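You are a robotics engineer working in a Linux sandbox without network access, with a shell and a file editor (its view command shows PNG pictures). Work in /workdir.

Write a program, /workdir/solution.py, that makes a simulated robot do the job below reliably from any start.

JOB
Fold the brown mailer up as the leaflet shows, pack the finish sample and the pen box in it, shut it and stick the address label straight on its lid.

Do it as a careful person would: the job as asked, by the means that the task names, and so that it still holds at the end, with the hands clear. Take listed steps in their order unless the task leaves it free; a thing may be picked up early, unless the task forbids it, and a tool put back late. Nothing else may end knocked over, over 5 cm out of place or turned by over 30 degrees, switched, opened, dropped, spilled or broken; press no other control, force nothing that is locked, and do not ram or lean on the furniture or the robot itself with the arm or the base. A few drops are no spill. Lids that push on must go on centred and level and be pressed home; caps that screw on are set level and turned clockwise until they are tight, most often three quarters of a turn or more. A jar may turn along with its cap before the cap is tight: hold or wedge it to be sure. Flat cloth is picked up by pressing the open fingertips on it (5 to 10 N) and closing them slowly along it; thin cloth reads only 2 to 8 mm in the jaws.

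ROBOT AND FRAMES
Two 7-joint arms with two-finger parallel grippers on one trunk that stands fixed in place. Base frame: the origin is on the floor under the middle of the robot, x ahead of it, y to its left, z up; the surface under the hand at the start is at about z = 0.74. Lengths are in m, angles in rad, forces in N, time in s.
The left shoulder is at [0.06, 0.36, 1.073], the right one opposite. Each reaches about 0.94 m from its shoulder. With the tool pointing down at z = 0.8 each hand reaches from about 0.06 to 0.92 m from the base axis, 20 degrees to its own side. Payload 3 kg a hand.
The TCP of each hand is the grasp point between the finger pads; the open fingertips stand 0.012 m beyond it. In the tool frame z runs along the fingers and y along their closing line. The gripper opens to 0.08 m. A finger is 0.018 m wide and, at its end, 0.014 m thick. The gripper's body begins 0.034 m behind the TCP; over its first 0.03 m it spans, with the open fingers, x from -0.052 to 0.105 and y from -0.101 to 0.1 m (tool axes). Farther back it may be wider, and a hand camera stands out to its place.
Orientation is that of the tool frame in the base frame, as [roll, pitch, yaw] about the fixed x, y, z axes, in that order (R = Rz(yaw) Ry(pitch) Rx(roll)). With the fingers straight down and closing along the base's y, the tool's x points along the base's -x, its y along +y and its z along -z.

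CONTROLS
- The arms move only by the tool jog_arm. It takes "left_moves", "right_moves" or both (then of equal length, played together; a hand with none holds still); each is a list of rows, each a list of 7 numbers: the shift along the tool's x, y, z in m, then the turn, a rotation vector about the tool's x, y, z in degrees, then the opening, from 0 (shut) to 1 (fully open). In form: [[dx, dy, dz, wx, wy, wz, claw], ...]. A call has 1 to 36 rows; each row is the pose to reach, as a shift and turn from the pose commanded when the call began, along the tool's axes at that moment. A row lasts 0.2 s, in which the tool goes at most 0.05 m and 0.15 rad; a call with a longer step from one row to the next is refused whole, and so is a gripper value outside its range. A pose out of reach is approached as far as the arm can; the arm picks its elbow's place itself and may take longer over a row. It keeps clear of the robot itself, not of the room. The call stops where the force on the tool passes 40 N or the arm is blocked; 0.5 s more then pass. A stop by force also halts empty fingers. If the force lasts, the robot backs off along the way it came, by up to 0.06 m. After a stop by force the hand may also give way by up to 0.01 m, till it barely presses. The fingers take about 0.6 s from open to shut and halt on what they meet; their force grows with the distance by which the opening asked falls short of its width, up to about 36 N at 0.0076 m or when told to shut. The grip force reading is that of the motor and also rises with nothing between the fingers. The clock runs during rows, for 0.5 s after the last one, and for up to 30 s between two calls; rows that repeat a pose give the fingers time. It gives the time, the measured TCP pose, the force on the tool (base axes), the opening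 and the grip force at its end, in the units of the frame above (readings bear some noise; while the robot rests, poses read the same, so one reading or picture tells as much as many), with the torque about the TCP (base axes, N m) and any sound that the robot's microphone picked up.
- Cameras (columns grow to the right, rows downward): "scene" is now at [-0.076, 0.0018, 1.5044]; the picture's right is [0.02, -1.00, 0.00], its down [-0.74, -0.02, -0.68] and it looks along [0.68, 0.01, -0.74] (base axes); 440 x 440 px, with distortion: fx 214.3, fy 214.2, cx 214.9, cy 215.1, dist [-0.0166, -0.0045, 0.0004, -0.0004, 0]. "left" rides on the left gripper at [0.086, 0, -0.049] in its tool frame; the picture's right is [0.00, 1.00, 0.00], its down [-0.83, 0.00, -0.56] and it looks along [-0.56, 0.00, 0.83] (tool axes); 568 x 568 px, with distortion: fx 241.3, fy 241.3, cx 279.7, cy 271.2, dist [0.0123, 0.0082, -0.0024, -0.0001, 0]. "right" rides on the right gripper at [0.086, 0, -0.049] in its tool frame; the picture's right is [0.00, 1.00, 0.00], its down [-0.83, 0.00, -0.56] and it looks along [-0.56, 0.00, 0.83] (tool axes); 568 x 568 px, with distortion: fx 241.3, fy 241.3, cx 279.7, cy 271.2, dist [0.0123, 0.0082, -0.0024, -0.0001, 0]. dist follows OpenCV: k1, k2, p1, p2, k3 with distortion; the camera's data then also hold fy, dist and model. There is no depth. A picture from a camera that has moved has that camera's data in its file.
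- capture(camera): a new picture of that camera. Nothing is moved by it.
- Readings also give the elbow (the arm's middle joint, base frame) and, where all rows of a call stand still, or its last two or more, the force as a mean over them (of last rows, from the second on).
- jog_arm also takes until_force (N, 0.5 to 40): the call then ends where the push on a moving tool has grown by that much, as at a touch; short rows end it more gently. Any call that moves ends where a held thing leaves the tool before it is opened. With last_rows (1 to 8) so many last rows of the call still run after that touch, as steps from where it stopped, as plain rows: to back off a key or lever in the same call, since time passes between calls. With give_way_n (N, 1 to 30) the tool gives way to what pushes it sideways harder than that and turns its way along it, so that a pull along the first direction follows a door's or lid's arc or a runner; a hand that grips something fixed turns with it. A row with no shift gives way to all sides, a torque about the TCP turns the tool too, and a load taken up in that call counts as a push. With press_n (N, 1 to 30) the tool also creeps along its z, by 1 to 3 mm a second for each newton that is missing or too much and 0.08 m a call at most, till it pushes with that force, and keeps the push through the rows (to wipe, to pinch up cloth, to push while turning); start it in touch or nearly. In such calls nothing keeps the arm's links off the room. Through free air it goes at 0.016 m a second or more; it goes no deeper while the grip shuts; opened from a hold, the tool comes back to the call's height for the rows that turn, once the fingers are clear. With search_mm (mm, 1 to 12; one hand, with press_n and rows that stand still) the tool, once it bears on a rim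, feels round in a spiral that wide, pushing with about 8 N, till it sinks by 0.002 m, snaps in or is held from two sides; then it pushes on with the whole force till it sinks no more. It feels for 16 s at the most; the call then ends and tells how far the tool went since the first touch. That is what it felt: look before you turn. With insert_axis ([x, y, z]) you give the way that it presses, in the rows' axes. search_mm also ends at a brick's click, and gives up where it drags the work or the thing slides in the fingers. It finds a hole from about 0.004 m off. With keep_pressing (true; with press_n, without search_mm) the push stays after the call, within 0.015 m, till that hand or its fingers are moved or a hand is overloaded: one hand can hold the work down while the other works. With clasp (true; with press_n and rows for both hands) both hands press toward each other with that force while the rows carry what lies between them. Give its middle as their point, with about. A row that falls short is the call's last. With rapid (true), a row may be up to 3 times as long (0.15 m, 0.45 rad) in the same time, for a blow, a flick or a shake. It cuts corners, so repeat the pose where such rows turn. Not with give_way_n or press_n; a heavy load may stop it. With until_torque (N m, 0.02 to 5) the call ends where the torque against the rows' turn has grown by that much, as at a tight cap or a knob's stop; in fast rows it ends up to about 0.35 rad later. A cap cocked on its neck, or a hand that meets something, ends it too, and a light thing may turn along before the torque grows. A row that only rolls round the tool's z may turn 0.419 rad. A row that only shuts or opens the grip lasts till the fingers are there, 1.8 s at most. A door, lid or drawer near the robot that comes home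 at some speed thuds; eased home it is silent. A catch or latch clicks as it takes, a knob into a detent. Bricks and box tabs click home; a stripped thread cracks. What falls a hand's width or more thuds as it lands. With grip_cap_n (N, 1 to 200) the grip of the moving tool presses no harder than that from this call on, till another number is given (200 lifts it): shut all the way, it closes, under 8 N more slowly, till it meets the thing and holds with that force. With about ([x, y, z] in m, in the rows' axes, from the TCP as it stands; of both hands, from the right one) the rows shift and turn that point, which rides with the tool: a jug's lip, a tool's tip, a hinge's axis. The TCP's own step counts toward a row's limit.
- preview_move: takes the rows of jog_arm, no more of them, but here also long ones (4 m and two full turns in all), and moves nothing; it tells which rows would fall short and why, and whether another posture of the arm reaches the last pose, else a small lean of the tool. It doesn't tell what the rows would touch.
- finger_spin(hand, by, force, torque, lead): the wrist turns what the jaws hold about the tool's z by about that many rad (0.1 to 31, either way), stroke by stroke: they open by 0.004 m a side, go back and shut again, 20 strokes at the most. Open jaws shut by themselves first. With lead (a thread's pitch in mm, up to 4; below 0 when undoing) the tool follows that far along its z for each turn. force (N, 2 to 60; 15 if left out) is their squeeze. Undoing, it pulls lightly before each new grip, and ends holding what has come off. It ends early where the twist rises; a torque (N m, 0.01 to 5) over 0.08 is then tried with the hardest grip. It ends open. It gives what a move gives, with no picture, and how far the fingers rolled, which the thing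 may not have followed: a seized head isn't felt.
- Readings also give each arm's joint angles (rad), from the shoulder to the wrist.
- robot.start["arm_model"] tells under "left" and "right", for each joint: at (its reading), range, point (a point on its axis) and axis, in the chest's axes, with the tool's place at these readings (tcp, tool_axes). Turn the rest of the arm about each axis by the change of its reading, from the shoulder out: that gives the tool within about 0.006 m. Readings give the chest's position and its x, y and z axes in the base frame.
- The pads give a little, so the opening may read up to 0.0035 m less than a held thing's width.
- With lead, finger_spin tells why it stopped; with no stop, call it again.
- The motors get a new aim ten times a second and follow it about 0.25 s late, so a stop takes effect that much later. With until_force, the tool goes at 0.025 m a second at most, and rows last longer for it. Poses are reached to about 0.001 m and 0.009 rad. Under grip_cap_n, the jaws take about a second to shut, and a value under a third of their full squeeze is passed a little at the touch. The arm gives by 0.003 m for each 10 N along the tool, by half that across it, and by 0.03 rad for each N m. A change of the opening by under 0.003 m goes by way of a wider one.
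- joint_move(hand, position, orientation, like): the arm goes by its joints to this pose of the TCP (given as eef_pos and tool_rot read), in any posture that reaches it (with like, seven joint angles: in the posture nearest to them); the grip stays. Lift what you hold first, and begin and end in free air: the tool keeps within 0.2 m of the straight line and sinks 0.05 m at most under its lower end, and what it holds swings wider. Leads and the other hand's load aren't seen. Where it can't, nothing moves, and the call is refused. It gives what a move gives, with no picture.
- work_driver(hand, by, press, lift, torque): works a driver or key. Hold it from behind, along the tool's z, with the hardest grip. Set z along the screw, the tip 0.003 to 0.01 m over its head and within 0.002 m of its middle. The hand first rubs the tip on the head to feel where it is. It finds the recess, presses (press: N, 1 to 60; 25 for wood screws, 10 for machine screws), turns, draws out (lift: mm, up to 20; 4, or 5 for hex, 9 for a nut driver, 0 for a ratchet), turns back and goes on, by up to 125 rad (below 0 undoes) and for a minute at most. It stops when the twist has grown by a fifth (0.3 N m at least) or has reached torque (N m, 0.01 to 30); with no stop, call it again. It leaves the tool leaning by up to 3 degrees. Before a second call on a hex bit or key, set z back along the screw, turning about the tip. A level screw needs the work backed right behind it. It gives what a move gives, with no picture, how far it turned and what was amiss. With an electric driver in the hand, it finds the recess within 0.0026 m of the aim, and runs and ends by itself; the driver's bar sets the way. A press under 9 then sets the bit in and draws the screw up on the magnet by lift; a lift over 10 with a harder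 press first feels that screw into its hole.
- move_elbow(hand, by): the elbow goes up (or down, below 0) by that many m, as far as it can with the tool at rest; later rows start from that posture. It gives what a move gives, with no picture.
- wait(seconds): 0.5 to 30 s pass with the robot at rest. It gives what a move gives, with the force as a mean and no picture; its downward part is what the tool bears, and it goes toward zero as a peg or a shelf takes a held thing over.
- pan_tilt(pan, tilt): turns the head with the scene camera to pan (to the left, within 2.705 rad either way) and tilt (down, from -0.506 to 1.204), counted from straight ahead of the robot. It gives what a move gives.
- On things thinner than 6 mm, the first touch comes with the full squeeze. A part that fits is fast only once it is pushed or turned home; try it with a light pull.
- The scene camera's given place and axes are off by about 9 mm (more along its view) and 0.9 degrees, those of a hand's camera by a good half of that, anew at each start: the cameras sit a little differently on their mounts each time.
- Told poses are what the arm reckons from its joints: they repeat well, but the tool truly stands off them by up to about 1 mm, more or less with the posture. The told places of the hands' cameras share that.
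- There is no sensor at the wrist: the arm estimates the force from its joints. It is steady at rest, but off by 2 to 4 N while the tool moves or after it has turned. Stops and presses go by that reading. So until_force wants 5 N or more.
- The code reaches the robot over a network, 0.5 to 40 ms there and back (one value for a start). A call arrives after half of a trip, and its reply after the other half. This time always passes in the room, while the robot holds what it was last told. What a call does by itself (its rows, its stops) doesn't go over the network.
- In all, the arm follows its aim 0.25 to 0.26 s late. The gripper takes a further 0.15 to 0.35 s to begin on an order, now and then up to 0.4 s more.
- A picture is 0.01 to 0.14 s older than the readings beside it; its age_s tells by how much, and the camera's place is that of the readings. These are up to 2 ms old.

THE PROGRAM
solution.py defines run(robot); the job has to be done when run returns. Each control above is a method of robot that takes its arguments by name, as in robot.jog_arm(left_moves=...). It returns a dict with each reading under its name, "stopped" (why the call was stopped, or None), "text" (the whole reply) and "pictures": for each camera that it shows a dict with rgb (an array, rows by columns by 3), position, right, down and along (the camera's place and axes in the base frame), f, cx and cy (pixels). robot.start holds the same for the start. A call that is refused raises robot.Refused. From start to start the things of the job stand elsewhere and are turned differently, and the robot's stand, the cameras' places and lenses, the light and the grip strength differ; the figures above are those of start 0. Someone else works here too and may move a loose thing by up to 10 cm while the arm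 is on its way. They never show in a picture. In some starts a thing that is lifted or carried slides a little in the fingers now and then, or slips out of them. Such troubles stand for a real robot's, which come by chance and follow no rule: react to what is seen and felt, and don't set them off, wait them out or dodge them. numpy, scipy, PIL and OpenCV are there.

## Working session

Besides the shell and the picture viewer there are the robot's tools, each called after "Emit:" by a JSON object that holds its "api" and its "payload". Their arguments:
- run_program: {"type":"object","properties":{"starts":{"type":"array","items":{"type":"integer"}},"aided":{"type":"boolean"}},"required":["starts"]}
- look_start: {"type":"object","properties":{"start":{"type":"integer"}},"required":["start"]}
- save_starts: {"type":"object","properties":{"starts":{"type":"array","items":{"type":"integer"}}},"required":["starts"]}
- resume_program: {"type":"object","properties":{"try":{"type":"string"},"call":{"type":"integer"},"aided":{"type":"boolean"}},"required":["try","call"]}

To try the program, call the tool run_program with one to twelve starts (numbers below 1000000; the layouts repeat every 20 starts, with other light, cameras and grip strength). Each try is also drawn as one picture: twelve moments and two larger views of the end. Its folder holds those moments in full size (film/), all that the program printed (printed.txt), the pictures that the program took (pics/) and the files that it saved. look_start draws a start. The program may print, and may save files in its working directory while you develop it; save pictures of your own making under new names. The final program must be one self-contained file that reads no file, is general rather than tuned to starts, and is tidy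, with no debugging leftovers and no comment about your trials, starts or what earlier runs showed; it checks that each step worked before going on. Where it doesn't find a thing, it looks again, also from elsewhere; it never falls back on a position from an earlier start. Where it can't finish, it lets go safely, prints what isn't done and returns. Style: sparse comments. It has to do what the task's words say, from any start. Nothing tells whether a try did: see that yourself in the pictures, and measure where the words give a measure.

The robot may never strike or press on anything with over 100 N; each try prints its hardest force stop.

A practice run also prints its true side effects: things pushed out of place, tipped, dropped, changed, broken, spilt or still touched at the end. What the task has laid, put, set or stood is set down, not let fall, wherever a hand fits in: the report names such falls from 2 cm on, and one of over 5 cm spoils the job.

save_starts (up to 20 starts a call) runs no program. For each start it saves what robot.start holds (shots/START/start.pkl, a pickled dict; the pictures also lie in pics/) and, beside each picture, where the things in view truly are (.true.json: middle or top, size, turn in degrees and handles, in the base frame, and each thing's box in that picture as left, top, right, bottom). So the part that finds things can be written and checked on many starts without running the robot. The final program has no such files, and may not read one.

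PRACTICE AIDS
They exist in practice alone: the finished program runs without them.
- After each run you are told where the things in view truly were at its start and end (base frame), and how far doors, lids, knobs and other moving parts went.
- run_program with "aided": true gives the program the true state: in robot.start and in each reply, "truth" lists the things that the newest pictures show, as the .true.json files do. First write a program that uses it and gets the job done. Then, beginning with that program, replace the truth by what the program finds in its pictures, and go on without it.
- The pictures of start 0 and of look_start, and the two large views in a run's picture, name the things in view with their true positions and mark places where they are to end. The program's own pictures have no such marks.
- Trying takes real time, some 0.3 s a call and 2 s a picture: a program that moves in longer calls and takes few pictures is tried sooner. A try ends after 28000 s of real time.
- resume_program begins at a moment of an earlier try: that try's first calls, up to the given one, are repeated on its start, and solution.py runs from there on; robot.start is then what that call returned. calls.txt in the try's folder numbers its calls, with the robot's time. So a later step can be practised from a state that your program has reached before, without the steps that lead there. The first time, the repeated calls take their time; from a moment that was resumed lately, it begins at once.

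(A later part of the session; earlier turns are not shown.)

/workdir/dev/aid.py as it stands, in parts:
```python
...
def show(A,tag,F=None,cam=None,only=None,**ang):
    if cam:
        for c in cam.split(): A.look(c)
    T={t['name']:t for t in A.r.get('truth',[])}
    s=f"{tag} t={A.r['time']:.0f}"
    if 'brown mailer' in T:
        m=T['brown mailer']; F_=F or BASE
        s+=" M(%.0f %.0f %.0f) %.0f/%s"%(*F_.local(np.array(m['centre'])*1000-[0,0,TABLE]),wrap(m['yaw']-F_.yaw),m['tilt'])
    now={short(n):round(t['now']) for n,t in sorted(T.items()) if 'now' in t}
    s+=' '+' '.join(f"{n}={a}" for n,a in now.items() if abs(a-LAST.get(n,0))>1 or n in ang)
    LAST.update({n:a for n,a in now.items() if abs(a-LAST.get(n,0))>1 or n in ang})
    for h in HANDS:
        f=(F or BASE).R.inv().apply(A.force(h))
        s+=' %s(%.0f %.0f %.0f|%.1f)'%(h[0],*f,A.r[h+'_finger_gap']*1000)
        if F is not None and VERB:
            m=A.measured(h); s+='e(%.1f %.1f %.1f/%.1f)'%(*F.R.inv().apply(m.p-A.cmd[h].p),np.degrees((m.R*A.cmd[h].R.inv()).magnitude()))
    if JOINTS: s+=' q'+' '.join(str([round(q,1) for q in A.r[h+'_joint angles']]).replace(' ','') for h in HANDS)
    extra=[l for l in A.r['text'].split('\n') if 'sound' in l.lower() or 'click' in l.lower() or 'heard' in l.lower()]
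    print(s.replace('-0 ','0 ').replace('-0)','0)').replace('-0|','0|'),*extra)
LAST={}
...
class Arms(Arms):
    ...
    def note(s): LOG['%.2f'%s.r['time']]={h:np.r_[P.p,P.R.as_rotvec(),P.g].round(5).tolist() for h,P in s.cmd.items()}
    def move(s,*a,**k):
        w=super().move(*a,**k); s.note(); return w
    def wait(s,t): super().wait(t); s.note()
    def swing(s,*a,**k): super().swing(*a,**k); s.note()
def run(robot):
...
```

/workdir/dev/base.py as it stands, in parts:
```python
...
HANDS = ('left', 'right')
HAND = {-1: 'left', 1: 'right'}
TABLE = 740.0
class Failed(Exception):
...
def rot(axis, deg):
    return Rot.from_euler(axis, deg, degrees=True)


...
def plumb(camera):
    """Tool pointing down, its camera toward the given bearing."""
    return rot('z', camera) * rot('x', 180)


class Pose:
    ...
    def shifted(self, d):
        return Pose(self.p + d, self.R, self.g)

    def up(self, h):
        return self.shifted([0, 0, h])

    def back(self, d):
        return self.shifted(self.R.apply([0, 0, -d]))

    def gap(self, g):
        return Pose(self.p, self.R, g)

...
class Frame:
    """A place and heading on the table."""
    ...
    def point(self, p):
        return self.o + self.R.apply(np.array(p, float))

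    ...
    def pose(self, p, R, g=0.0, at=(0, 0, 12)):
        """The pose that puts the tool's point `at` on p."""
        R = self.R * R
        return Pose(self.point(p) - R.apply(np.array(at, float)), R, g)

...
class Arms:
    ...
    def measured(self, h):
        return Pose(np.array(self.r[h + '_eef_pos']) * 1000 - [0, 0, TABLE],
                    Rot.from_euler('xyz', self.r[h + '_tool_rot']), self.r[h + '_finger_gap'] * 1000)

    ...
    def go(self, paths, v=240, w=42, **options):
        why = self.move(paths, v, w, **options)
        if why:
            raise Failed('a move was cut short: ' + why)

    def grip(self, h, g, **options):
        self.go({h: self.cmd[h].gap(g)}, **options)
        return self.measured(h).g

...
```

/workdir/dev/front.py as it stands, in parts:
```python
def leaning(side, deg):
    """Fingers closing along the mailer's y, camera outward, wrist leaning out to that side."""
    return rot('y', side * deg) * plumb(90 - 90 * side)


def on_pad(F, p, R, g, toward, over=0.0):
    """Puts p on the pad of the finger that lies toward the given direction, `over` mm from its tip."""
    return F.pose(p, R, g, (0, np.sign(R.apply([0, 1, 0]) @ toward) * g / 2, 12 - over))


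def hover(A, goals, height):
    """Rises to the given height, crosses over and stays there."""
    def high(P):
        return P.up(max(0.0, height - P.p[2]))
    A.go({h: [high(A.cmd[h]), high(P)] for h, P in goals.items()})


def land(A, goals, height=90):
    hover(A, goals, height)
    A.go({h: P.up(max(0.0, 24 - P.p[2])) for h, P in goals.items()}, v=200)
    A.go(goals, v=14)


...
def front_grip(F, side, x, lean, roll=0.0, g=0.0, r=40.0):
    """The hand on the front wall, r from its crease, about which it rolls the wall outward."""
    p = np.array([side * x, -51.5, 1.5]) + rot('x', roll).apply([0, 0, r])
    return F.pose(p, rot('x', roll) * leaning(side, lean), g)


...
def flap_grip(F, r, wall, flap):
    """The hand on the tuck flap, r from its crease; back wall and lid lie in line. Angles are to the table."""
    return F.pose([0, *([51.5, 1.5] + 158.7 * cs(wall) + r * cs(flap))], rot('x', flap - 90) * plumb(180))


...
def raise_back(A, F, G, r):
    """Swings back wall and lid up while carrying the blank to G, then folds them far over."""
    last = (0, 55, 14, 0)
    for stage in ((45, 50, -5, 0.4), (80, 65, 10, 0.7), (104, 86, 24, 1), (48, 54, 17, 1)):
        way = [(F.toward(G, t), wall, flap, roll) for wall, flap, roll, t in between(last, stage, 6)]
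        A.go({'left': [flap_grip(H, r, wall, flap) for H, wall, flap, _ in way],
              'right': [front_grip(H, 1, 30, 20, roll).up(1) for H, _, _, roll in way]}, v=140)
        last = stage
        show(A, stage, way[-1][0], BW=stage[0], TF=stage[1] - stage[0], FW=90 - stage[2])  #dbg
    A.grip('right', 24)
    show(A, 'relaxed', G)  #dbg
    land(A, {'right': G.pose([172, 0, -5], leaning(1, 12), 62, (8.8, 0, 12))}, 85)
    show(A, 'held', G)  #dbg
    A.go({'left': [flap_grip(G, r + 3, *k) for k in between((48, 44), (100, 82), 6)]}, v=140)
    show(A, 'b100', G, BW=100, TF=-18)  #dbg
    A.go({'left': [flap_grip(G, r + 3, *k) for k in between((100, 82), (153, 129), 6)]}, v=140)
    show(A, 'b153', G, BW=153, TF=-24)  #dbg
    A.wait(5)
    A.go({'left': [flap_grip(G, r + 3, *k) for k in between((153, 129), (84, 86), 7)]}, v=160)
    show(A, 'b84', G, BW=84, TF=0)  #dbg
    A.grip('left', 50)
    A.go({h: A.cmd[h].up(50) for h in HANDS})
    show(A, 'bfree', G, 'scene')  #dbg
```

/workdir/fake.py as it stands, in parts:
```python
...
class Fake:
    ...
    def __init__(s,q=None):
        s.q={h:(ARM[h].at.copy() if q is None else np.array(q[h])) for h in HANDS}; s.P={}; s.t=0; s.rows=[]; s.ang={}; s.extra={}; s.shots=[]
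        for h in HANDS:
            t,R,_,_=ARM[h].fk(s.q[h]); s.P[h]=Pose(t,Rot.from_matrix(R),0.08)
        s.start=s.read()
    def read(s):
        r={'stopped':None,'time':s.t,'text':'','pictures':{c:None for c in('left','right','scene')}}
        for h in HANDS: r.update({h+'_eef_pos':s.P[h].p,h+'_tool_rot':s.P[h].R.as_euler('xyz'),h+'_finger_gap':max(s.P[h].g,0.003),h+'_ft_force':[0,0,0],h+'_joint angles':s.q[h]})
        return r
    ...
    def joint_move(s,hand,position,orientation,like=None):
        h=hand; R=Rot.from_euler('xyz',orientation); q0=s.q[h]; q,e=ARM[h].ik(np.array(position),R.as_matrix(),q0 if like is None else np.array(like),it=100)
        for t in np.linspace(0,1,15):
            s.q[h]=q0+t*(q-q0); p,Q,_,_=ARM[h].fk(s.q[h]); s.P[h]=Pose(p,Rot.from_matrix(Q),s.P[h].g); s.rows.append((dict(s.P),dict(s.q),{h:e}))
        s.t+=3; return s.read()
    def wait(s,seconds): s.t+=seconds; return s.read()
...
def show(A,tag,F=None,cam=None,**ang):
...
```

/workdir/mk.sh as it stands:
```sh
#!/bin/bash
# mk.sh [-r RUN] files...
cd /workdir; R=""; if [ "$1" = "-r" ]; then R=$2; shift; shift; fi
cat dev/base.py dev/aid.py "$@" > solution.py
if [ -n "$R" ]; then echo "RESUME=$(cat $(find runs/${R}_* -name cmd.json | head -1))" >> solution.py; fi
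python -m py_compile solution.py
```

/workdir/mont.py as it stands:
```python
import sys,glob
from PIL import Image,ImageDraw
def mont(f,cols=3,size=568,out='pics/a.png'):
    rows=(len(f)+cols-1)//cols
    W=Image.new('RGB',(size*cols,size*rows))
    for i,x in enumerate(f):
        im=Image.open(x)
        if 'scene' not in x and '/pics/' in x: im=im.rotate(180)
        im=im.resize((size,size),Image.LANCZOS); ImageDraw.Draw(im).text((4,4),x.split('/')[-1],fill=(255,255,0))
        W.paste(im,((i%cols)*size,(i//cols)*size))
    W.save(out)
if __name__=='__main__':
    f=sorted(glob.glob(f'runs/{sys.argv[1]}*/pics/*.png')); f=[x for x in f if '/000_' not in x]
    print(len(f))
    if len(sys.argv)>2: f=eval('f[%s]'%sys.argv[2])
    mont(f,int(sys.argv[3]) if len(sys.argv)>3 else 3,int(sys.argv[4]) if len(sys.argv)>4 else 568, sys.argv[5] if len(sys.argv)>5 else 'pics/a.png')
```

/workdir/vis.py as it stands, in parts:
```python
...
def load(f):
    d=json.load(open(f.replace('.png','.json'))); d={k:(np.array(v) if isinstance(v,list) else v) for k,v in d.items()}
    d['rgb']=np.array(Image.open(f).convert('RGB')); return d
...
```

```bash
cd /workdir; python - <<'E'
s=open('dev/front.py').read()
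a=s.index('def hover'); b=s.index('def land')
s=s[:a]+'''def unwind(P, Q, t):
    """A pose between two, the camera passing on the robot's side so that the wrist stays in range."""
    def split(R):
        z = R.apply([0, 0, 1])
        axis = np.cross([0, 0, -1], z)
        tilt = axis / max(np.linalg.norm(axis), 1e-9) * np.arccos(np.clip(-z[2], -1, 1))
        x = (Rot.from_rotvec(-tilt) * R).apply([1, 0, 0])
        return np.r_[tilt, np.degrees(np.arctan2(x[1], x[0])) % 360]
    mean = (1 - t) * split(P.R) + t * split(Q.R)
    return Pose(P.p + t * (Q.p - P.p), Rot.from_rotvec(mean[:3]) * plumb(mean[3]), Q.g)


def hover(A, goals, height):
    """Rises to the given height, crosses over and stays there."""
    def high(P):
        return P.up(max(0.0, height - P.p[2]))
    ends = {h: (high(A.cmd[h]), high(P)) for h, P in goals.items()}
    A.go({h: [P] + [unwind(P, Q, t) for t in (0.33, 0.67, 1)] for h, (P, Q) in ends.items()})


'''+s[b:]
s=s.replace("G.pose([172, 0, -5], leaning(1, 12), 62","G.pose([184, 0, -5], leaning(1, 12), 58")
s=s.replace("""    A.go({h: A.cmd[h].up(50) for h in HANDS})
    show(A, 'bfree', G, 'scene')""","""    A.go({'left': A.cmd['left'].up(55)})
    show(A, 'bfree', G, 'scene', BW=77)""")
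open('dev/front.py','w').write(s)
E
cat > dev/sides.py <<'E'
def from_side(side, pitch):
    """Fingers pointing in from that side and closing along the mailer's y, camera up."""
    return rot('y', side * (90 - pitch)) * plumb(90 + 90 * side)


def ear_pose(F, side, end, u, v, g):
    """The inner finger's pad, u outside the ear's crease and v inside the front (end -1) or back wall."""
    return on_pad(F, [side * (80 + u), end * (51.5 - v), 42], from_side(side, 18), g, [0, -end, 0])


def fold_ears(A, F, side):
    """Pushes each ear round its corner and pinches it against its wall, so that it stays turned in."""
    h, n = HAND[side], 'R' if side > 0 else 'L'
    hover(A, {h: ear_pose(F, side, -1, 62, -42, 0)}, 130)
    show(A, 'over', F)  #dbg
    for end in (-1, 1):
        e = n + ('FE' if end < 0 else 'BE')  #dbg
        def at(u, v, g=0):
            return ear_pose(F, side, end, u, v, g)
        A.go({h: [at(62, -42), at(24, -42)]})
        show(A, 'behind', F)  #dbg
        A.go({h: [at(24, 8), at(19, 19), at(10, 24)]}, v=70)
        show(A, 'round', F, **{e: 75})  #dbg
        A.go({h: [at(10, 24, 52)]}, v=30)
        A.go({h: at(-17, 24, 52)}, v=40)
        show(A, 'in', F, **{e: 125})  #dbg
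        A.go({h: at(-17, 2, 0)}, v=30)
        A.wait(2)
        show(A, 'pinch', F, h, **{e: 175})  #dbg
        A.grip(h, 52)
        A.go({h: [at(10, 24, 52), at(62, 24, 0)]}, v=90)
        show(A, 'free', F, **{e: 90})  #dbg


def tilted(F, side, deg, P):
    """P as it rides with the mailer when that side is raised about the opposite edge of the base."""
    pivot, turn = F.point([-side * 83, 0, 0]), F.R * rot('y', -side * deg) * F.R.inv()
    return Pose(pivot + turn.apply(P.p - pivot), turn * P.R, P.g)


def wall_pose(F, side, x, z, lean, g):
    """Fingers astride a side wall; x and z give the tip of the inner finger's pad."""
    return on_pad(F, [side * x, -8, z], rot('y', side * lean) * plumb(-90), g, [-side, 0, 0])


def holding(F, side):
    return front_grip(F, side, 45, 15, r=45)


def roll_wall(A, F, side):
    h, other, n = HAND[side], HAND[-side], 'R' if side > 0 else 'L'
    def at(*k):
        return wall_pose(F, side, *k)
    def hold(deg):
        return tilted(F, side, deg, holding(F, -side))
    hover(A, {h: at(235, 80, 58, 0)}, 100)
    A.go({h: at(235, 80, 58, 0)})
    show(A, 'beside', F)  #dbg
    A.go({other: [hold(d) for d in (7, 14, 22)]}, w=25)
    A.go({h: [at(200, 80, 58, 0), at(172, 78, 58, 0)]}, v=80)
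    show(A, 'under', F, h)  #dbg
    A.go({other: [hold(14), hold(7), hold(0)], h: [at(168, 80, 58, 0), at(158, 80, 58, 0), at(142, 76, 58, 0)]}, v=40)
    show(A, 'down', F, h, **{n + 'OW': 48, n + 'WT': 15, n + 'IW': 15})  #dbg
    for k in ((112, 78, 55, 30), (82, 80, 50, 50), (56, 76, 40, 52), (48, 60, 22, 46), (52, 42, 8, 36), (58, 36, 0, 29)):
        A.go({h: at(*k)}, v=40)
        show(A, k, F, h)  #dbg
    A.go({h: at(79.8, 36, 0, 0)}, v=10)
    A.wait(1)
    show(A, 'pinch', F, h + ' ' + other, **{n + 'OW': 90, n + 'WT': 90, n + 'IW': 90})  #dbg
    A.grip(h, 30)
    show(A, 'open', F)  #dbg
    A.go({h: A.cmd[h].up(50)})
    show(A, 'off', F, other)  #dbg


def take_front(A, F, side):
    h = HAND[side]
    P = front_grip(F, side, 45, 15, 14, 36, 45)
    hover(A, {h: P}, 110)
    A.go({h: P}, v=100)
    A.grip(h, 0)
    A.go({h: holding(F, side)})
    show(A, 'taken', F, FW=90)  #dbg


def carry(A, G, side):
    h = HAND[side]
    A.go({h: [A.cmd[h].up(2), holding(G, side).up(2), holding(G, side)]}, v=120)
    show(A, 'carried', G)  #dbg


E
cat > dev/e2.py <<'E'
EDGE=243
def part2(A,G):
    A.go({'left':A.cmd['left'].shifted([0,160,0])})
    fold_ears(A,G,-1); take_front(A,G,-1); A.go({'right':A.cmd['right'].up(80)})
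    G=Frame(450,175,-90); carry(A,G,-1); fold_ears(A,G,1); roll_wall(A,G,1)
def trial(robot):
    A=Arms(robot); F=Frame(EDGE+8,80,-90); G=Frame(470,125,-90); raise_back(A,F,G,21.5); part2(A,G)
def dry(robot,F):
    A=Arms(robot); F=Frame(EDGE+8,80,-90); G=Frame(470,125,-90)
    hover(A,{'left':flap_grip(F,22,0,55),'right':front_grip(F,1,30,20,14)},0); robot.rows=[]
    raise_back(A,F,G,21.5); part2(A,G)
E
./mk.sh -r 033 dev/front.py dev/sides.py dev/e2.py; python fake.py 0 0 0
```

```text
b84 t=28 n=10 l.fin+/TF=5@9
round t=39 n=6 l.sbox/LIW=0@4
in t=42 n=9 l.sbox/LIW=0@1 l.sbox/LOW=6@8 l.sbox/LWT=6@6
pinch t=45 n=1 l.tip+/FW=-3@0 l.fin+/LFE=0@0 l.fin+/FW=0@0 l.sbox/LOW=6@0
free t=47 n=7 l.sbox/LOW=6@0 l.sbox/LWT=6@1 l.sbox/LIW=6@5
round t=50 n=6 l.sbox/LIW=6@2
in t=53 n=9 l.sbox/LIW=0@0 l.body/LLW=4@8 l.sbox/LWT=6@6 l.sbox/LOW=6@7
pinch t=56 n=1 l.tip-/BW=-6@0 l.fin-/LBE=-2@0 l.fin-/BW=-2@0 l.body/LLW=4@0 l.fin-/LLW=5@0 l.sbox/LOW=6@0
free t=58 n=7 l.body/LLW=4@0 l.sbox/LIW=6@5 l.sbox/LWT=6@1 l.sbox/LOW=6@0
over t=75 n=25 right near j2
behind t=76 n=3 right near j2
round t=77 n=6 right near j2 r.sbox/RIW=6@2
in t=80 n=9 right near j2 r.sbox/RIW=6@3 r.sbox/RWT=6@6 r.sbox/ROW=6@7
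pinch t=83 n=1 right near j2 r.tip-/FW=-3@0 r.fin-/FW=5@0 r.fin-/RFE=5@0 r.sbox/ROW=6@0
free t=85 n=7 right near j2 r.sbox/RIW=6@4 r.sbox/RWT=6@1 r.sbox/ROW=6@0
round t=88 n=6 right near j2 r.sbox/RIW=6@4
in t=91 n=9 right near j2 r.body/RLW=0@8 r.sbox/RIW=6@2 r.sbox/ROW=6@7 r.sbox/RWT=6@6
pinch t=94 n=1 r.tip+/BW=-6@0 r.fin+/RBE=-2@0 r.fin+/BW=-2@0 r.body/RLW=4@0 r.fin+/RLW=5@0 r.sbox/ROW=6@0
free t=96 n=7 r.body/RLW=4@0 r.sbox/ROW=6@0 r.sbox/RIW=6@3 r.sbox/RWT=6@1
(112, 78, 55, 30) t=106 n=3 r.tip+/RIW=-10@0 r.fin+/RIW=-8@1
(82, 80, 50, 50) t=107 n=3 r.body/RIW=-15@2 r.sbox/RIW=-8@2 r.tip-/ROW=-5@2 r.tip-/RWT=-4@2
(56, 76, 40, 52) t=109 n=3 r.body/RIW=-31@2 r.sbox/RIW=-14@0 r.fin-/RIW=-10@2 r.tip-/ROW=-8@0 r.fin-/RWT=-6@1 r.tip-/RWT=-5@0
(48, 60, 22, 46) t=110 n=3 r.body/RIW=-32@1 r.fin-/RIW=-14@0 r.fin-/RWT=1@0 r.fin-/ROW=5@0
(52, 42, 8, 36) t=111 n=2 r.body/RIW=-31@0 l.sbox/r.body=2@1 r.fin-/RIW=3@0
(58, 36, 0, 29) t=111 n=1 r.body/RIW=-25@0 l.sbox/r.body=0@0 l.j6/r.j6=6@0 l.sbox/r.pilot=6@0 l.body/r.body=12@0 l.l7/r.body=15@0
pinch t=114 n=4 l.sbox/r.body=1@0 r.fin+/RIW=3@3 r.fin-/ROW=3@3 r.fin+/RWT=5@3 r.fin-/RWT=5@3 l.sbox/r.pilot=7@0
open t=114 n=1 l.sbox/r.body=1@0 l.sbox/r.pilot=11@0 l.j6/r.j6=12@0
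off t=115 n=2 l.sbox/r.body=2@0 l.j6/r.j6=13@0
total 115
```

```bash
cd /workdir; sed -i 's/front_grip(F, side, 45, 15, r=45)/front_grip(F, side, 55, 22, r=45)/; s/front_grip(F, side, 45, 15, 14, 36, 45)/front_grip(F, side, 55, 22, 14, 36, 45)/; s/for d in (7, 14, 22)/for d in (7, 14, 21)/' dev/sides.py; ./mk.sh -r 033 dev/front.py dev/sides.py dev/e2.py; python fake.py 0 0 0 -v -q | cut -c1-200 | grep -E "^(over|taken|carried|beside|under|down|pinch|b153|held)"
```

```text
held t=16 n=15 [ 0.14  0.9   0.27  1.18  0.01  1.67 -1.19] [ 0.03  0.64  0.46  2.34 -0.53  0.15 -0.65]
b153 t=20 n=9 [-0.1   0.04  0.8   2.78 -2.01  0.5   1.05] [ 0.03  0.64  0.46  2.34 -0.53  0.15 -0.65]
over t=36 n=29 [-0.3   0.18  0.01  2.72  1.21  1.33  0.24] [ 0.03  0.64  0.46  2.34 -0.53  0.15 -0.65]
pinch t=45 n=1 l.tip+/FW=-3@0 l.fin+/LFE=0@0 l.fin+/FW=0@0 l.sbox/LOW=6@0 [-0.2   0.53  0.16  2.52  1.47  1.19  0.12] [ 0.03  0.64  0.46  2.34 -0.53  0.15 -0.65]
pinch t=56 n=1 l.tip-/BW=-6@0 l.fin-/LBE=-2@0 l.fin-/BW=-2@0 l.body/LLW=4@0 l.fin-/LLW=5@0 l.sbox/LOW=6@0 [-0.19  0.64  0.17  2.24  1.4   1.19  0.29] [ 0.03  0.64  0.46  2.34 -0.53  0.15 -0.65]
taken t=66 n=32 [ 0.05  0.25  0.42  2.65  1.23  0.26 -2.32] [ 0.03  0.64  0.46  2.34 -0.53  0.15 -0.65]
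carried t=69 n=7 [-0.02  0.19  0.39  2.74  1.27  0.3  -2.45] [-0.21  0.46  0.74  2.42 -0.4   0.3  -0.74]
over t=74 n=25 right near j2 [-0.02  0.19  0.39  2.74  1.27  0.3  -2.45] [-0.87  1.67  1.32  2.7   0.59 -0.4   0.77]
pinch t=83 n=1 right near j2 r.tip-/FW=-3@0 r.fin-/FW=5@0 r.fin-/RFE=5@0 r.sbox/ROW=6@0 [-0.02  0.19  0.39  2.74  1.27  0.3  -2.45] [-0.56  1.72  1.1   2.36 -0.07 -0.32  1.27]
pinch t=94 n=1 r.tip+/BW=-6@0 r.fin+/RBE=-2@0 r.fin+/BW=-2@0 r.body/RLW=4@0 r.fin+/RLW=5@0 r.sbox/ROW=6@0 [-0.02  0.19  0.39  2.74  1.27  0.3  -2.45] [-0.52  1.64  1.21  2.1   0.38 -0.07  0.96]
beside t=100 n=15 [-0.02  0.19  0.39  2.74  1.27  0.3  -2.45] [-0.95  1.19  1.12  2.63 -0.09 -0.07 -0.08]
under t=103 n=11 l.tip+/LFE=-9@5 l.fin+/LFE=0@0 [-0.23  0.21  0.29  2.72  1.37  0.71 -2.8 ] [-0.73  1.22  1.11  2.54 -0.04 -0.17 -0.02]
down t=105 n=6 l.tip+/LFE=-4@0 l.fin+/LFE=3@1 [-0.02  0.19  0.39  2.74  1.27  0.3  -2.45] [-0.63  1.24  1.11  2.49 -0.03 -0.21  0.  ]
pinch t=113 n=4 r.fin+/RIW=3@3 r.fin-/ROW=3@3 l.sbox/r.body=4@0 r.fin+/RWT=5@3 r.fin-/RWT=5@3 [-0.02  0.19  0.39  2.74  1.27  0.3  -2.45] [ 0.94  0.6  -0.07  2.03  0.07  0.52  0.82]
```

Emit:
{"api": "resume_program", "payload": {"try": "033_start16", "call": 52, "aided": true}}

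```text
start 16: the program ran to its end; ended at 191 s after 54 calls; force stops 0; side effects: none; picture: runs/034_start16/film.png
truly, at the start (base frame, m): brown mailer middle [0.455, 0.114, 0.741], turned -66.0 degrees; finish sample middle [0.369, 0.372, 0.748], turned 56.0 degrees; brown mailer inside top [0.458, 0.116, 0.743], turned -66.0 degrees; pen box middle [0.522, 0.359, 0.748], turned -124.0 degrees; address label middle [0.426, -0.245, 0.815], turned -100.0 degrees; leaflet middle [0.815, 0.008, 0.873], turned -94.0 degrees; brown mailer left lid wing middle [0.563, 0.265, 0.741], turned to 0.0 degrees (shut 90.0, open 0.0); brown mailer left back ear middle [0.485, 0.24, 0.741], turned to 0.0 degrees (shut 90.0, open 0.0); brown mailer right inner wall middle [0.528, -0.048, 0.741], turned to -0.0 degrees (shut 90.0, open 0.0); brown mailer left inner wall middle [0.382, 0.276, 0.741], turned to -0.0 degrees (shut 90.0, open 0.0); brown mailer right back ear middle [0.569, 0.053, 0.741], turned to 0.0 degrees (shut 90.0, open 0.0); brown mailer right wall top middle [0.514, -0.019, 0.741], turned to -0.0 degrees (shut 90.0, open 0.0); brown mailer right lid wing middle [0.64, 0.094, 0.741], turned to 0.0 degrees (shut 90.0, open 0.0); brown mailer left wall top middle [0.395, 0.247, 0.741], turned to -0.0 degrees (shut 90.0, open 0.0); brown mailer right outer wall middle [0.501, 0.011, 0.741], turned to -0.0 degrees (shut 90.0, open 0.0); brown mailer left outer wall middle [0.408, 0.217, 0.741], turned to -0.0 degrees (shut 90.0, open 0.0)
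truly, at the end (base frame, m): brown mailer middle [0.47, 0.232, 0.741], turned -62.0 degrees; brown mailer inside top [0.474, 0.234, 0.743], turned -62.0 degrees; address label middle [0.426, -0.245, 0.815], turned -100.0 degrees; brown mailer front wall middle [0.412, 0.2, 0.766], turned to 58.4 degrees (shut 90.0, open 0.0); brown mailer left front ear middle [0.389, 0.283, 0.777], turned to 78.7 degrees (shut 90.0, open 0.0); brown mailer right front ear middle [0.461, 0.11, 0.766], turned to 1.4 degrees (shut 90.0, open 0.0); brown mailer left outer wall middle [0.417, 0.331, 0.742], turned to 0.0 degrees (shut 90.0, open 0.0); brown mailer back wall middle [0.526, 0.261, 0.769], turned to 68.1 degrees (shut 90.0, open 0.0); brown mailer left wall top middle [0.401, 0.36, 0.742], turned to 0.5 degrees (shut 90.0, open 0.0); brown mailer left back ear middle [0.475, 0.35, 0.768], turned to 4.8 degrees (shut 90.0, open 0.0); brown mailer right wall top middle [0.54, 0.103, 0.742], turned to -0.3 degrees (shut 90.0, open 0.0); brown mailer right inner wall middle [0.555, 0.075, 0.742], turned to 0.5 degrees (shut 90.0, open 0.0); brown mailer right outer wall middle [0.524, 0.132, 0.742], turned to 0.1 degrees (shut 90.0, open 0.0); brown mailer left lid wing middle [0.495, 0.348, 0.847], turned to 30.6 degrees (shut 90.0, open 0.0); brown mailer lid middle [0.547, 0.273, 0.844], turned to 6.4 degrees (shut 90.0, open 0.0); brown mailer left inner wall middle [0.386, 0.388, 0.742], turned to 0.7 degrees (shut 90.0, open 0.0)
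truly, parts that move: brown mailer left lid wing turns from 90 (shut) to 0 (open) degrees: 0 at the start, -2.7 to 39.7 on the way, 30.6 at the end; brown mailer left back ear turns from 90 (shut) to 0 (open) degrees: 0 at the start, -1.4 to 17.4 on the way, 4.8 at the end; brown mailer right inner wall turns from 90 (shut) to 0 (open) degrees: -0 at the start, -0 to 2.8 on the way, 0.5 at the end; brown mailer left inner wall turns from 90 (shut) to 0 (open) degrees: -0 at the start, -0 to 2.9 on the way, 0.7 at the end; brown mailer right back ear turns from 90 (shut) to 0 (open) degrees: 0 at the start, -9.6 to 0.6 on the way, -1.4 at the end; brown mailer right wall top turns from 90 (shut) to 0 (open) degrees: -0 at the start, -0.5 to 1.5 on the way, -0.3 at the end; brown mailer right lid wing turns from 90 (shut) to 0 (open) degrees: 0 at the start, 0 to 0.7 on the way, 0.7 at the end; brown mailer left wall top turns from 90 (shut) to 0 (open) degrees: -0 at the start, -0 to 4.3 on the way, 0.5 at the end
(45, 50, -5, 0.4) t=100 M(0 -5 8) 0/7 BW=23 FW=104 L=14 TF=7 l(-1 5 2|2.6) r(0 -8 -3|2.6)
(80, 65, 10, 0.7) t=102 M(-1 -2 2) 1/0 BW=73 FW=81 L=9 TF=-17 l(2 1 2|2.6) r(-2 -4 0|2.6)
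(104, 86, 24, 1) t=103 M(-1 -1 2) 0/0 BW=98 FW=67 TF=-20 l(3 -1 2|2.6) r(-1 -3 1|2.6)
(48, 54, 17, 1) t=106 M(0 0 2) 1/0 BW=47 FW=73 L=2 TF=6 l(0 -3 0|2.6) r(2 -1 1|2.6)
relaxed t=107 M(2 0 2) 1/1 FW=71 l(0 -1 1|2.6) r(1 -1 -2|23.8)
held t=111 M(2 0 2) 1/0 ROW=-2 l(-1 -3 0|2.6) r(3 -5 20|57.8)
b100 t=114 M(2 -1 4) 1/1 BW=97 L=4 RIW=2 ROW=-4 TF=-18 l(2 0 -2|2.6) r(3 -2 20|57.8)
b153 t=116 M(0 -3 4) 1/2 BW=139 L=22 RBE=-4 ROW=-6 RWT=2 TF=-30 l(6 2 2|2.6) r(-1 -5 21|57.8)
b84 t=124 M(0 -1 4) 1/0 BW=79 L=7 RBE=-1 ROW=-3 TF=0 l(-1 -4 0|2.6) r(-1 -4 21|57.8)
bfree t=127 M(0 -1 2) 1/0 BW=79 ROW=-1 RWT=0 l(3 -2 2|50.2) r(-2 -2 19|57.8)
over t=135 M(0 -1 2) 1/0 RIW=0 l(-1 -6 4|0.0) r(-1 -3 20|57.8)
behind t=136 M(0 -1 2) 1/0  l(-2 -5 2|0.0) r(-1 -3 20|57.8)
round t=138 M(3 12 4) -3/2 FW=103 LFE=34 LIW=2 LOW=-7 LWT=3 ROW=2 l(-13 -9 7|0.0) r(2 0 19|57.8)
in t=140 M(3 16 2) -4/0 FW=66 LFE=134 LOW=0 LWT=1 ROW=0 l(-3 -3 3|51.8) r(0 1 18|57.8)
pinch t=144 M(1 5 2) -1/0 FW=87 LFE=172 l(1 -2 10|4.6) r(0 -1 19|57.4)
free t=148 M(1 5 2) -1/0 LFE=98 l(0 -8 4|0.0) r(0 -1 18|57.8)
behind t=149 M(1 5 2) -1/0  l(-3 -6 3|0.0) r(0 -2 18|57.8)
round t=151 M(2 -7 5) 3/3 LBE=17 LOW=-10 LWT=4 RBE=-3 ROW=3 l(-10 -2 6|0.0) r(3 -4 20|57.8)
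in t=154 M(2 -15 2) 5/0 BW=121 LBE=5 LOW=-2 LWT=1 RBE=-1 ROW=0 l(-9 -6 6|51.8) r(1 -3 20|57.8)
pinch t=158 M(2 -15 3) 5/1 BW=125 LBE=7 LLW=-2 l(-5 -4 5|0.0) r(2 -3 20|57.8)
free t=161 M(2 -16 2) 5/0 LBE=5 LOW=0 l(0 -5 3|0.0) r(2 -2 20|57.8)
taken t=170 M(2 -12 2) 4/0 BW=69 FW=58 LFE=81 l(-1 -2 -1|0.0) r(2 -2 19|57.8)
carried t=172 M(18 -7 1) 1/0 LFE=66 LLW=31 l(1 -2 2|0.0) r(0 0 0|57.8)
over t=178 M(17 -9 1) 1/0 FW=60 LFE=68 l(-1 -2 0|0.0) r(-1 -2 -10|0.0)
behind t=179 M(-10 5 1) -1/0 FW=56 LFE=78 l(0 -2 0|0.0) r(0 -2 -8|0.0)
round t=181 M(-43 21 1) 20/0 FW=59 RFE=1 l(-1 -3 2|0.0) r(0 -3 -8|0.0)
in t=184 M(-55 20 1) 27/0 RFE=2 l(0 -3 2|0.0) r(0 -3 -8|51.8)
pinch t=188 M(-57 20 1) 28/0 RFE=1 l(-1 -3 3|0.0) r(-1 -4 -8|0.0)
STOP 190.9 stopped in row 6 (right hand): the arm was blocked; the commanded pose is now the measured []
FAILED a move was cut short: stopped in row 6 (right hand): the arm was block
```

```bash
cd /workdir; ls runs/034_start16/pics | grep png | tr '\n' ' '; ls runs/034_start16/film; python - <<'E'
from mont import *
import glob
f=sorted(glob.glob('runs/034*/pics/*.png')); f=[x for x in f if '/000_' not in x]
g=sorted(glob.glob('runs/034*/film/*.png'))
mont(f[:3]+g[7:10],3,520)
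E
```

```text
087_scene.png 098_left.png 108_left.png 127_right.png 131_scene.png 132_left.png 133_right.png 00_52s.png
01_67s.png
02_81s.png
03_86s.png
04_98s.png
05_114s.png
06_127s.png
07_144s.png
08_161s.png
09_170s.png
10_189s.png
11_191s.png
```

View /workdir/pics/a.png

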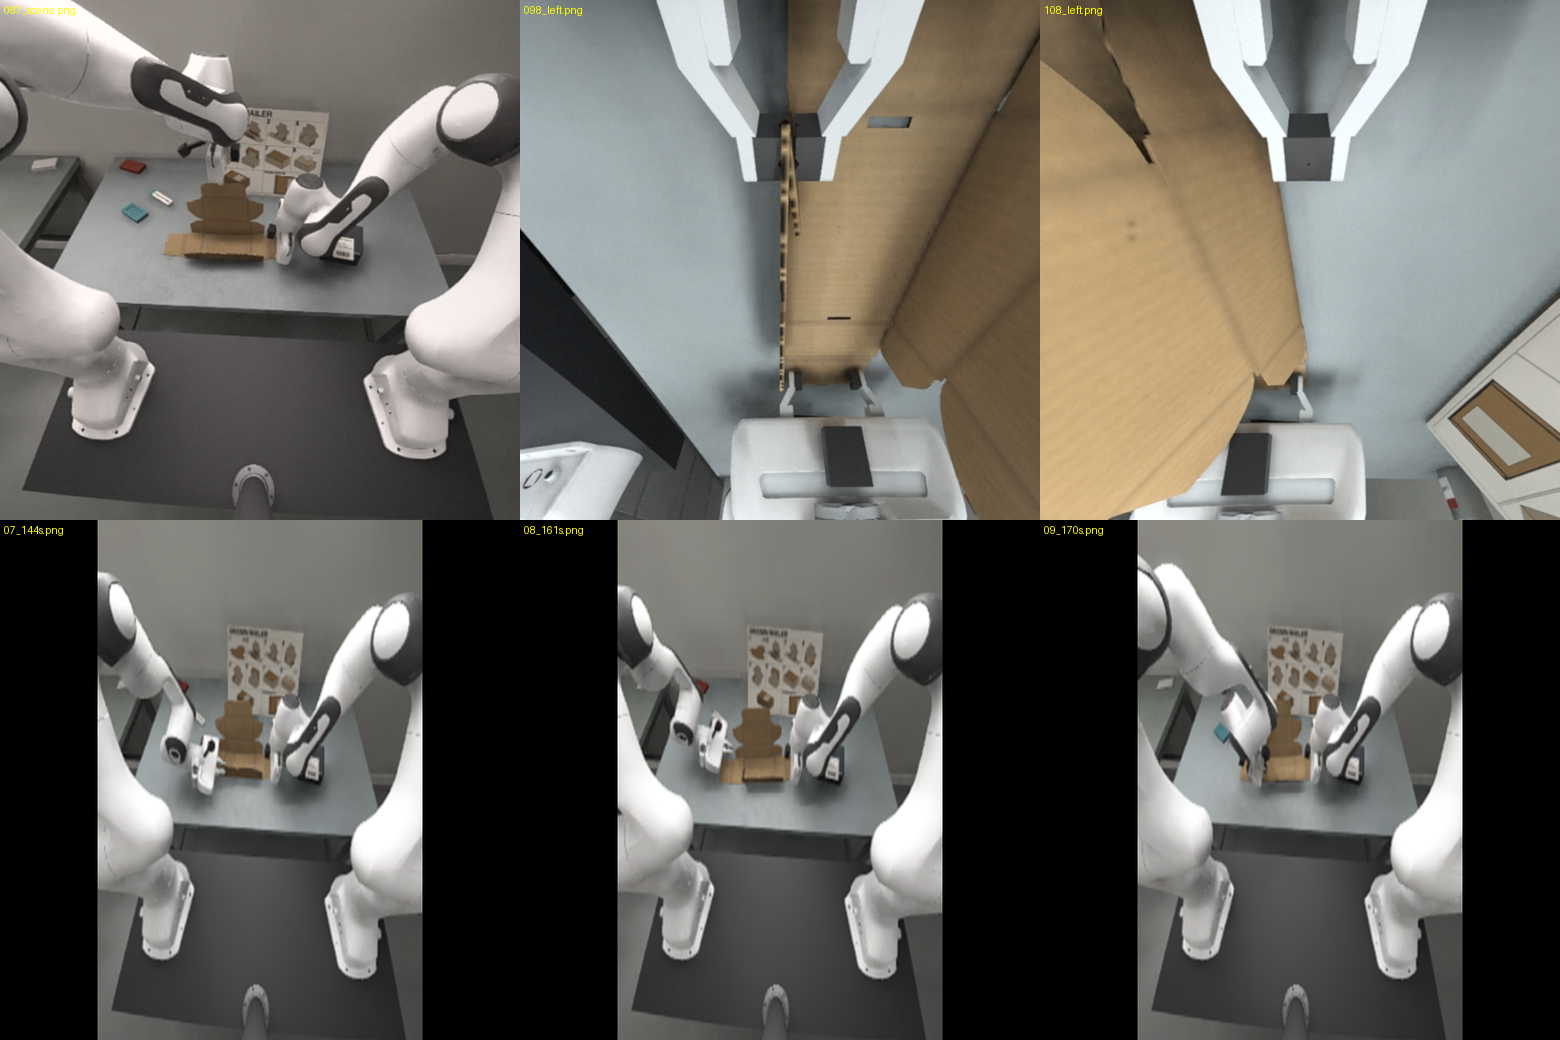

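```bash
cd /workdir; python - <<'E'
from mont import *
import glob
f=sorted(glob.glob('runs/034*/pics/*.png')); f=[x for x in f if '/000_' not in x]
g=sorted(glob.glob('runs/034*/film/*.png'))
mont(f[4:6]+g[11:],3,520)
E
```

```text
(no output)
```

View /workdir/pics/a.png

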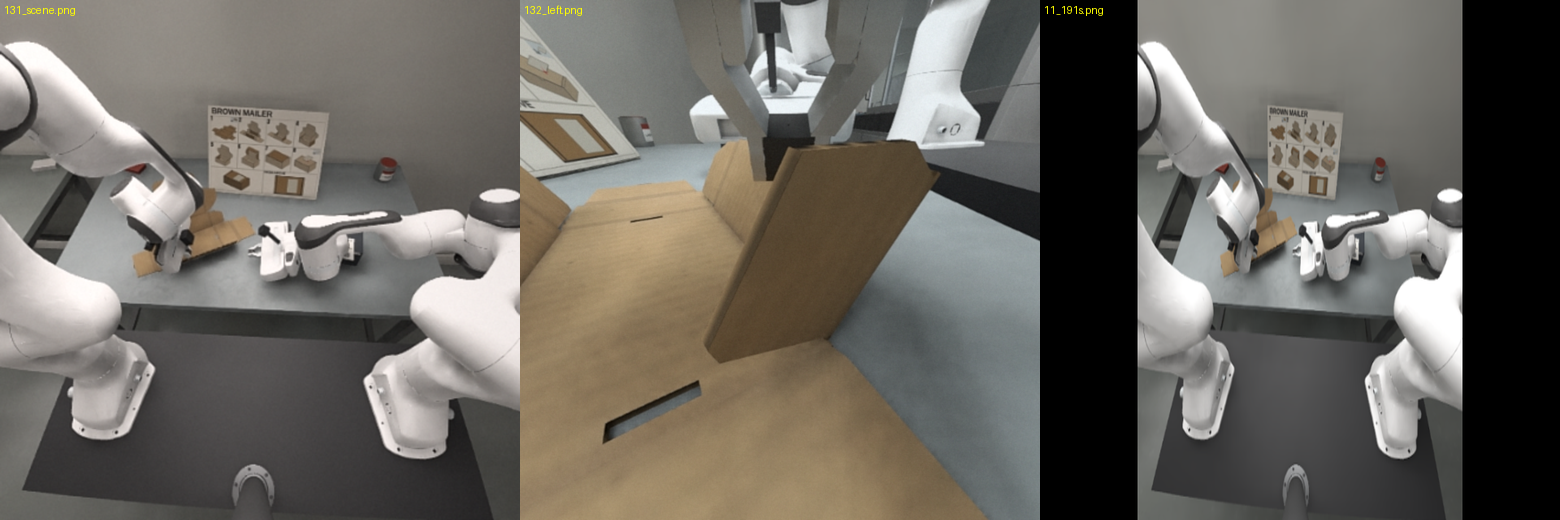

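```bash
cd /workdir; python - <<'E'
s=open('dev/base.py').read()
a=s.index('    def swing'); b=s.index('    def move')
s=s[:a]+'''    def posture(self, h, P):
        """Joint angles for P with the elbow up and the wrist well within its range."""
        model = {k: np.array(v, float) for k, v in self.robot.start['arm_model'][h].items() if not isinstance(v, str)}
        goal = (P.p + [0, 0, TABLE]) / 1000 - self.robot.start['chest position']
        low, high = model['range'].T

        def misfit(q):
            p, R = model['tcp'], Rot.from_matrix(model['tool_axes'].T)
            for turn, point in zip(Rot.from_rotvec((model['axis'] * (q - model['at'])[:, None])[::-1]), model['point'][::-1]):
                p, R = point + turn.apply(p - point), turn * R
            strain = ((2 * q - low - high) / (high - low)) ** 4
            return np.r_[100 * (p - goal), 30 * (R * P.R.inv()).as_rotvec(), q[2], strain]

        fits = [least_squares(misfit, [0, 0.4, 0, 2.2, roll, 0.9, -0.5], bounds=(low, high), max_nfev=25) for roll in (-1.7, 0, 1.7)]
        return min(fits, key=lambda fit: fit.cost).x

    def swing(self, h, P, work=None):
        """Goes to P by the joints, in the posture that suits the pose where the hand is to work."""
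        self.r = self.robot.joint_move(hand=h, position=((P.p + [0, 0, TABLE]) / 1000).tolist(),
                                       orientation=P.R.as_euler('xyz').tolist(), like=self.posture(h, work or P).tolist())
        self.cmd[h] = P.gap(self.cmd[h].g)
        if self.r['stopped']:
            self.cmd[h] = self.measured(h).gap(self.cmd[h].g)
            raise Failed('a move was cut short: ' + self.r['stopped'])

'''+s[b:]
open('dev/base.py','w').write(s)
s=open('dev/sides.py').read()
a=s.index('def ear_pose'); b=s.index('def tilted')
s=s[:a]+'''def ear_pose(F, side, end, u, v, g=46):
    """The inner finger's pad, u outside the ear's crease and v inside the front (end -1) or back wall."""
    return on_pad(F, [side * (80 + u), end * (51.5 - v), 51], from_side(side, 11), g, [0, -end, 0])


def ready(A, h, P, height=200):
    """Brings the hand over P in a posture that suits it."""
    A.go({h: A.cmd[h].up(max(0.0, height - A.cmd[h].p[2]))})
    A.swing(h, P.up(max(0.0, height - P.p[2])), P)


def fold_ears(A, F, side):
    """Pushes each ear round its corner and pinches it against its wall, so that it stays turned in."""
    h, n = HAND[side], 'R' if side > 0 else 'L'
    ready(A, h, ear_pose(F, side, 1, 70, -50))
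    show(A, 'over', F)  #dbg
    for end in (1, -1):
        e = n + ('FE' if end < 0 else 'BE')  #dbg
        def at(*k):
            return ear_pose(F, side, end, *k)
        A.go({h: [at(70, -50), at(36, -50)]})
        show(A, 'behind', F)  #dbg
        A.go({h: [at(36, -22), at(30, -8)]}, v=50)
        show(A, 'half', F, **{e: 35})  #dbg
        A.go({h: [at(20, 2), at(8, 7)]}, v=50)
        show(A, 'round', F, **{e: 75})  #dbg
        A.go({h: at(-14, 12)}, v=40)
        show(A, 'in', F, **{e: 125})  #dbg
        A.go({h: at(-14, 0, 0)}, v=30)
        A.wait(1)
        show(A, 'pinch', F, **{e: 175})  #dbg
        A.grip(h, 46)
        A.go({h: [at(10, 20), at(70, 20)]}, v=90)
        show(A, 'free', F, **{e: 90})  #dbg


'''+s[b:]
s=s.replace("front_grip(F, side, 55, 22, r=45)","front_grip(F, side, 52, 22, 6, r=45)").replace("55, 22, 14, 36, 45","52, 22, 16, 44, 45")
s=s.replace("hover(A, {h: at(235, 80, 58, 0)}, 100)","ready(A, h, at(235, 80, 58, 0))")
s=s.replace("    hover(A, {h: P}, 110)\n    A.go({h: P}, v=100)","    ready(A, h, P.shifted(F.R.apply([side * 90, -30, 0])))\n    A.go({h: P.back(45)})\n    A.go({h: P}, v=100)")
open('dev/sides.py','w').write(s)
s=open('dev/aid.py').read()
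s=s.replace("    LAST.update(","    s+=''.join(' %s?'%n for n in ang if n not in now)\n    LAST.update(")
s=s.replace("if JOINTS: s+=","if JOINTS or tag in('over','taken','beside','carried'): s+=")
open('dev/aid.py','w').write(s)
s=open('fake.py').read()
s=s.replace("s.start=s.read()","s.start={**S,**s.read()}")
open('fake.py','w').write(s)
E
python - <<'E'
import pickle
S=pickle.load(open('/workdir/shots/0/start.pkl','rb')); print({k:type(v) for k,v in S['arm_model']['left'].items()}, S['arm_model'].keys())
E
cat > dev/e2.py <<'E'
EDGE=243
def part2(A,G):
    A.go({'left':A.cmd['left'].shifted([0,160,0])})
    fold_ears(A,G,-1); take_front(A,G,-1); A.go({'right':A.cmd['right'].up(120)})
    G=Frame(450,225,-90); carry(A,G,-1); fold_ears(A,G,1); roll_wall(A,G,1)
def trial(robot):
    A=Arms(robot); G=Frame(470,125,-90); part2(A,G)
def dry(robot,F):
    A=Arms(robot); F=Frame(EDGE+8,80,-90); G=Frame(470,125,-90)
    hover(A,{'left':flap_grip(F,22,0,55),'right':front_grip(F,1,30,20,14)},0); robot.rows=[]
    raise_back(A,F,G,21.5); part2(A,G)
E
./mk.sh -r 034 dev/front.py dev/sides.py dev/e2.py; time python fake.py 0 0 0 -v -q | cut -c1-200 | grep -E "^(over|taken|carried|beside|under|down|pinch)"; grep -n " 12[5-9]\." runs/034*/calls.txt
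```

```text
{'at': <class 'list'>, 'range': <class 'list'>, 'point': <class 'list'>, 'axis': <class 'list'>, 'slides': <class 'list'>, 'tcp': <class 'list'>, 'tool_axes': <class 'list'>} dict_keys(['left', 'right'])
65:65 125.7 s jog_arm
66:66 126.6 s jog_arm
67:67 126.6 s capture
68:68 128.6 s jog_armTraceback (most recent call last):
  File "/workdir/fake.py", line 53, in <module>
    x,y,yaw=map(float,sys.argv[1:4]); R=Fake(); G['dry'](R,G['Frame'](x,y,yaw)); print('total',round(R.t))
                                                ~~~~~~~~^^^^^^^^^^^^^^^^^^^^^^^
  File "<string>", line 506, in dry
  File "<string>", line 499, in part2
  File "<string>", line 416, in fold_ears
  File "<string>", line 410, in ready
  File "<string>", line 244, in swing
  File "<string>", line 153, in swing
TypeError: 'Pose' object is not iterable

real	0m1.056s
user	0m1.052s
sys	0m0.065s
```

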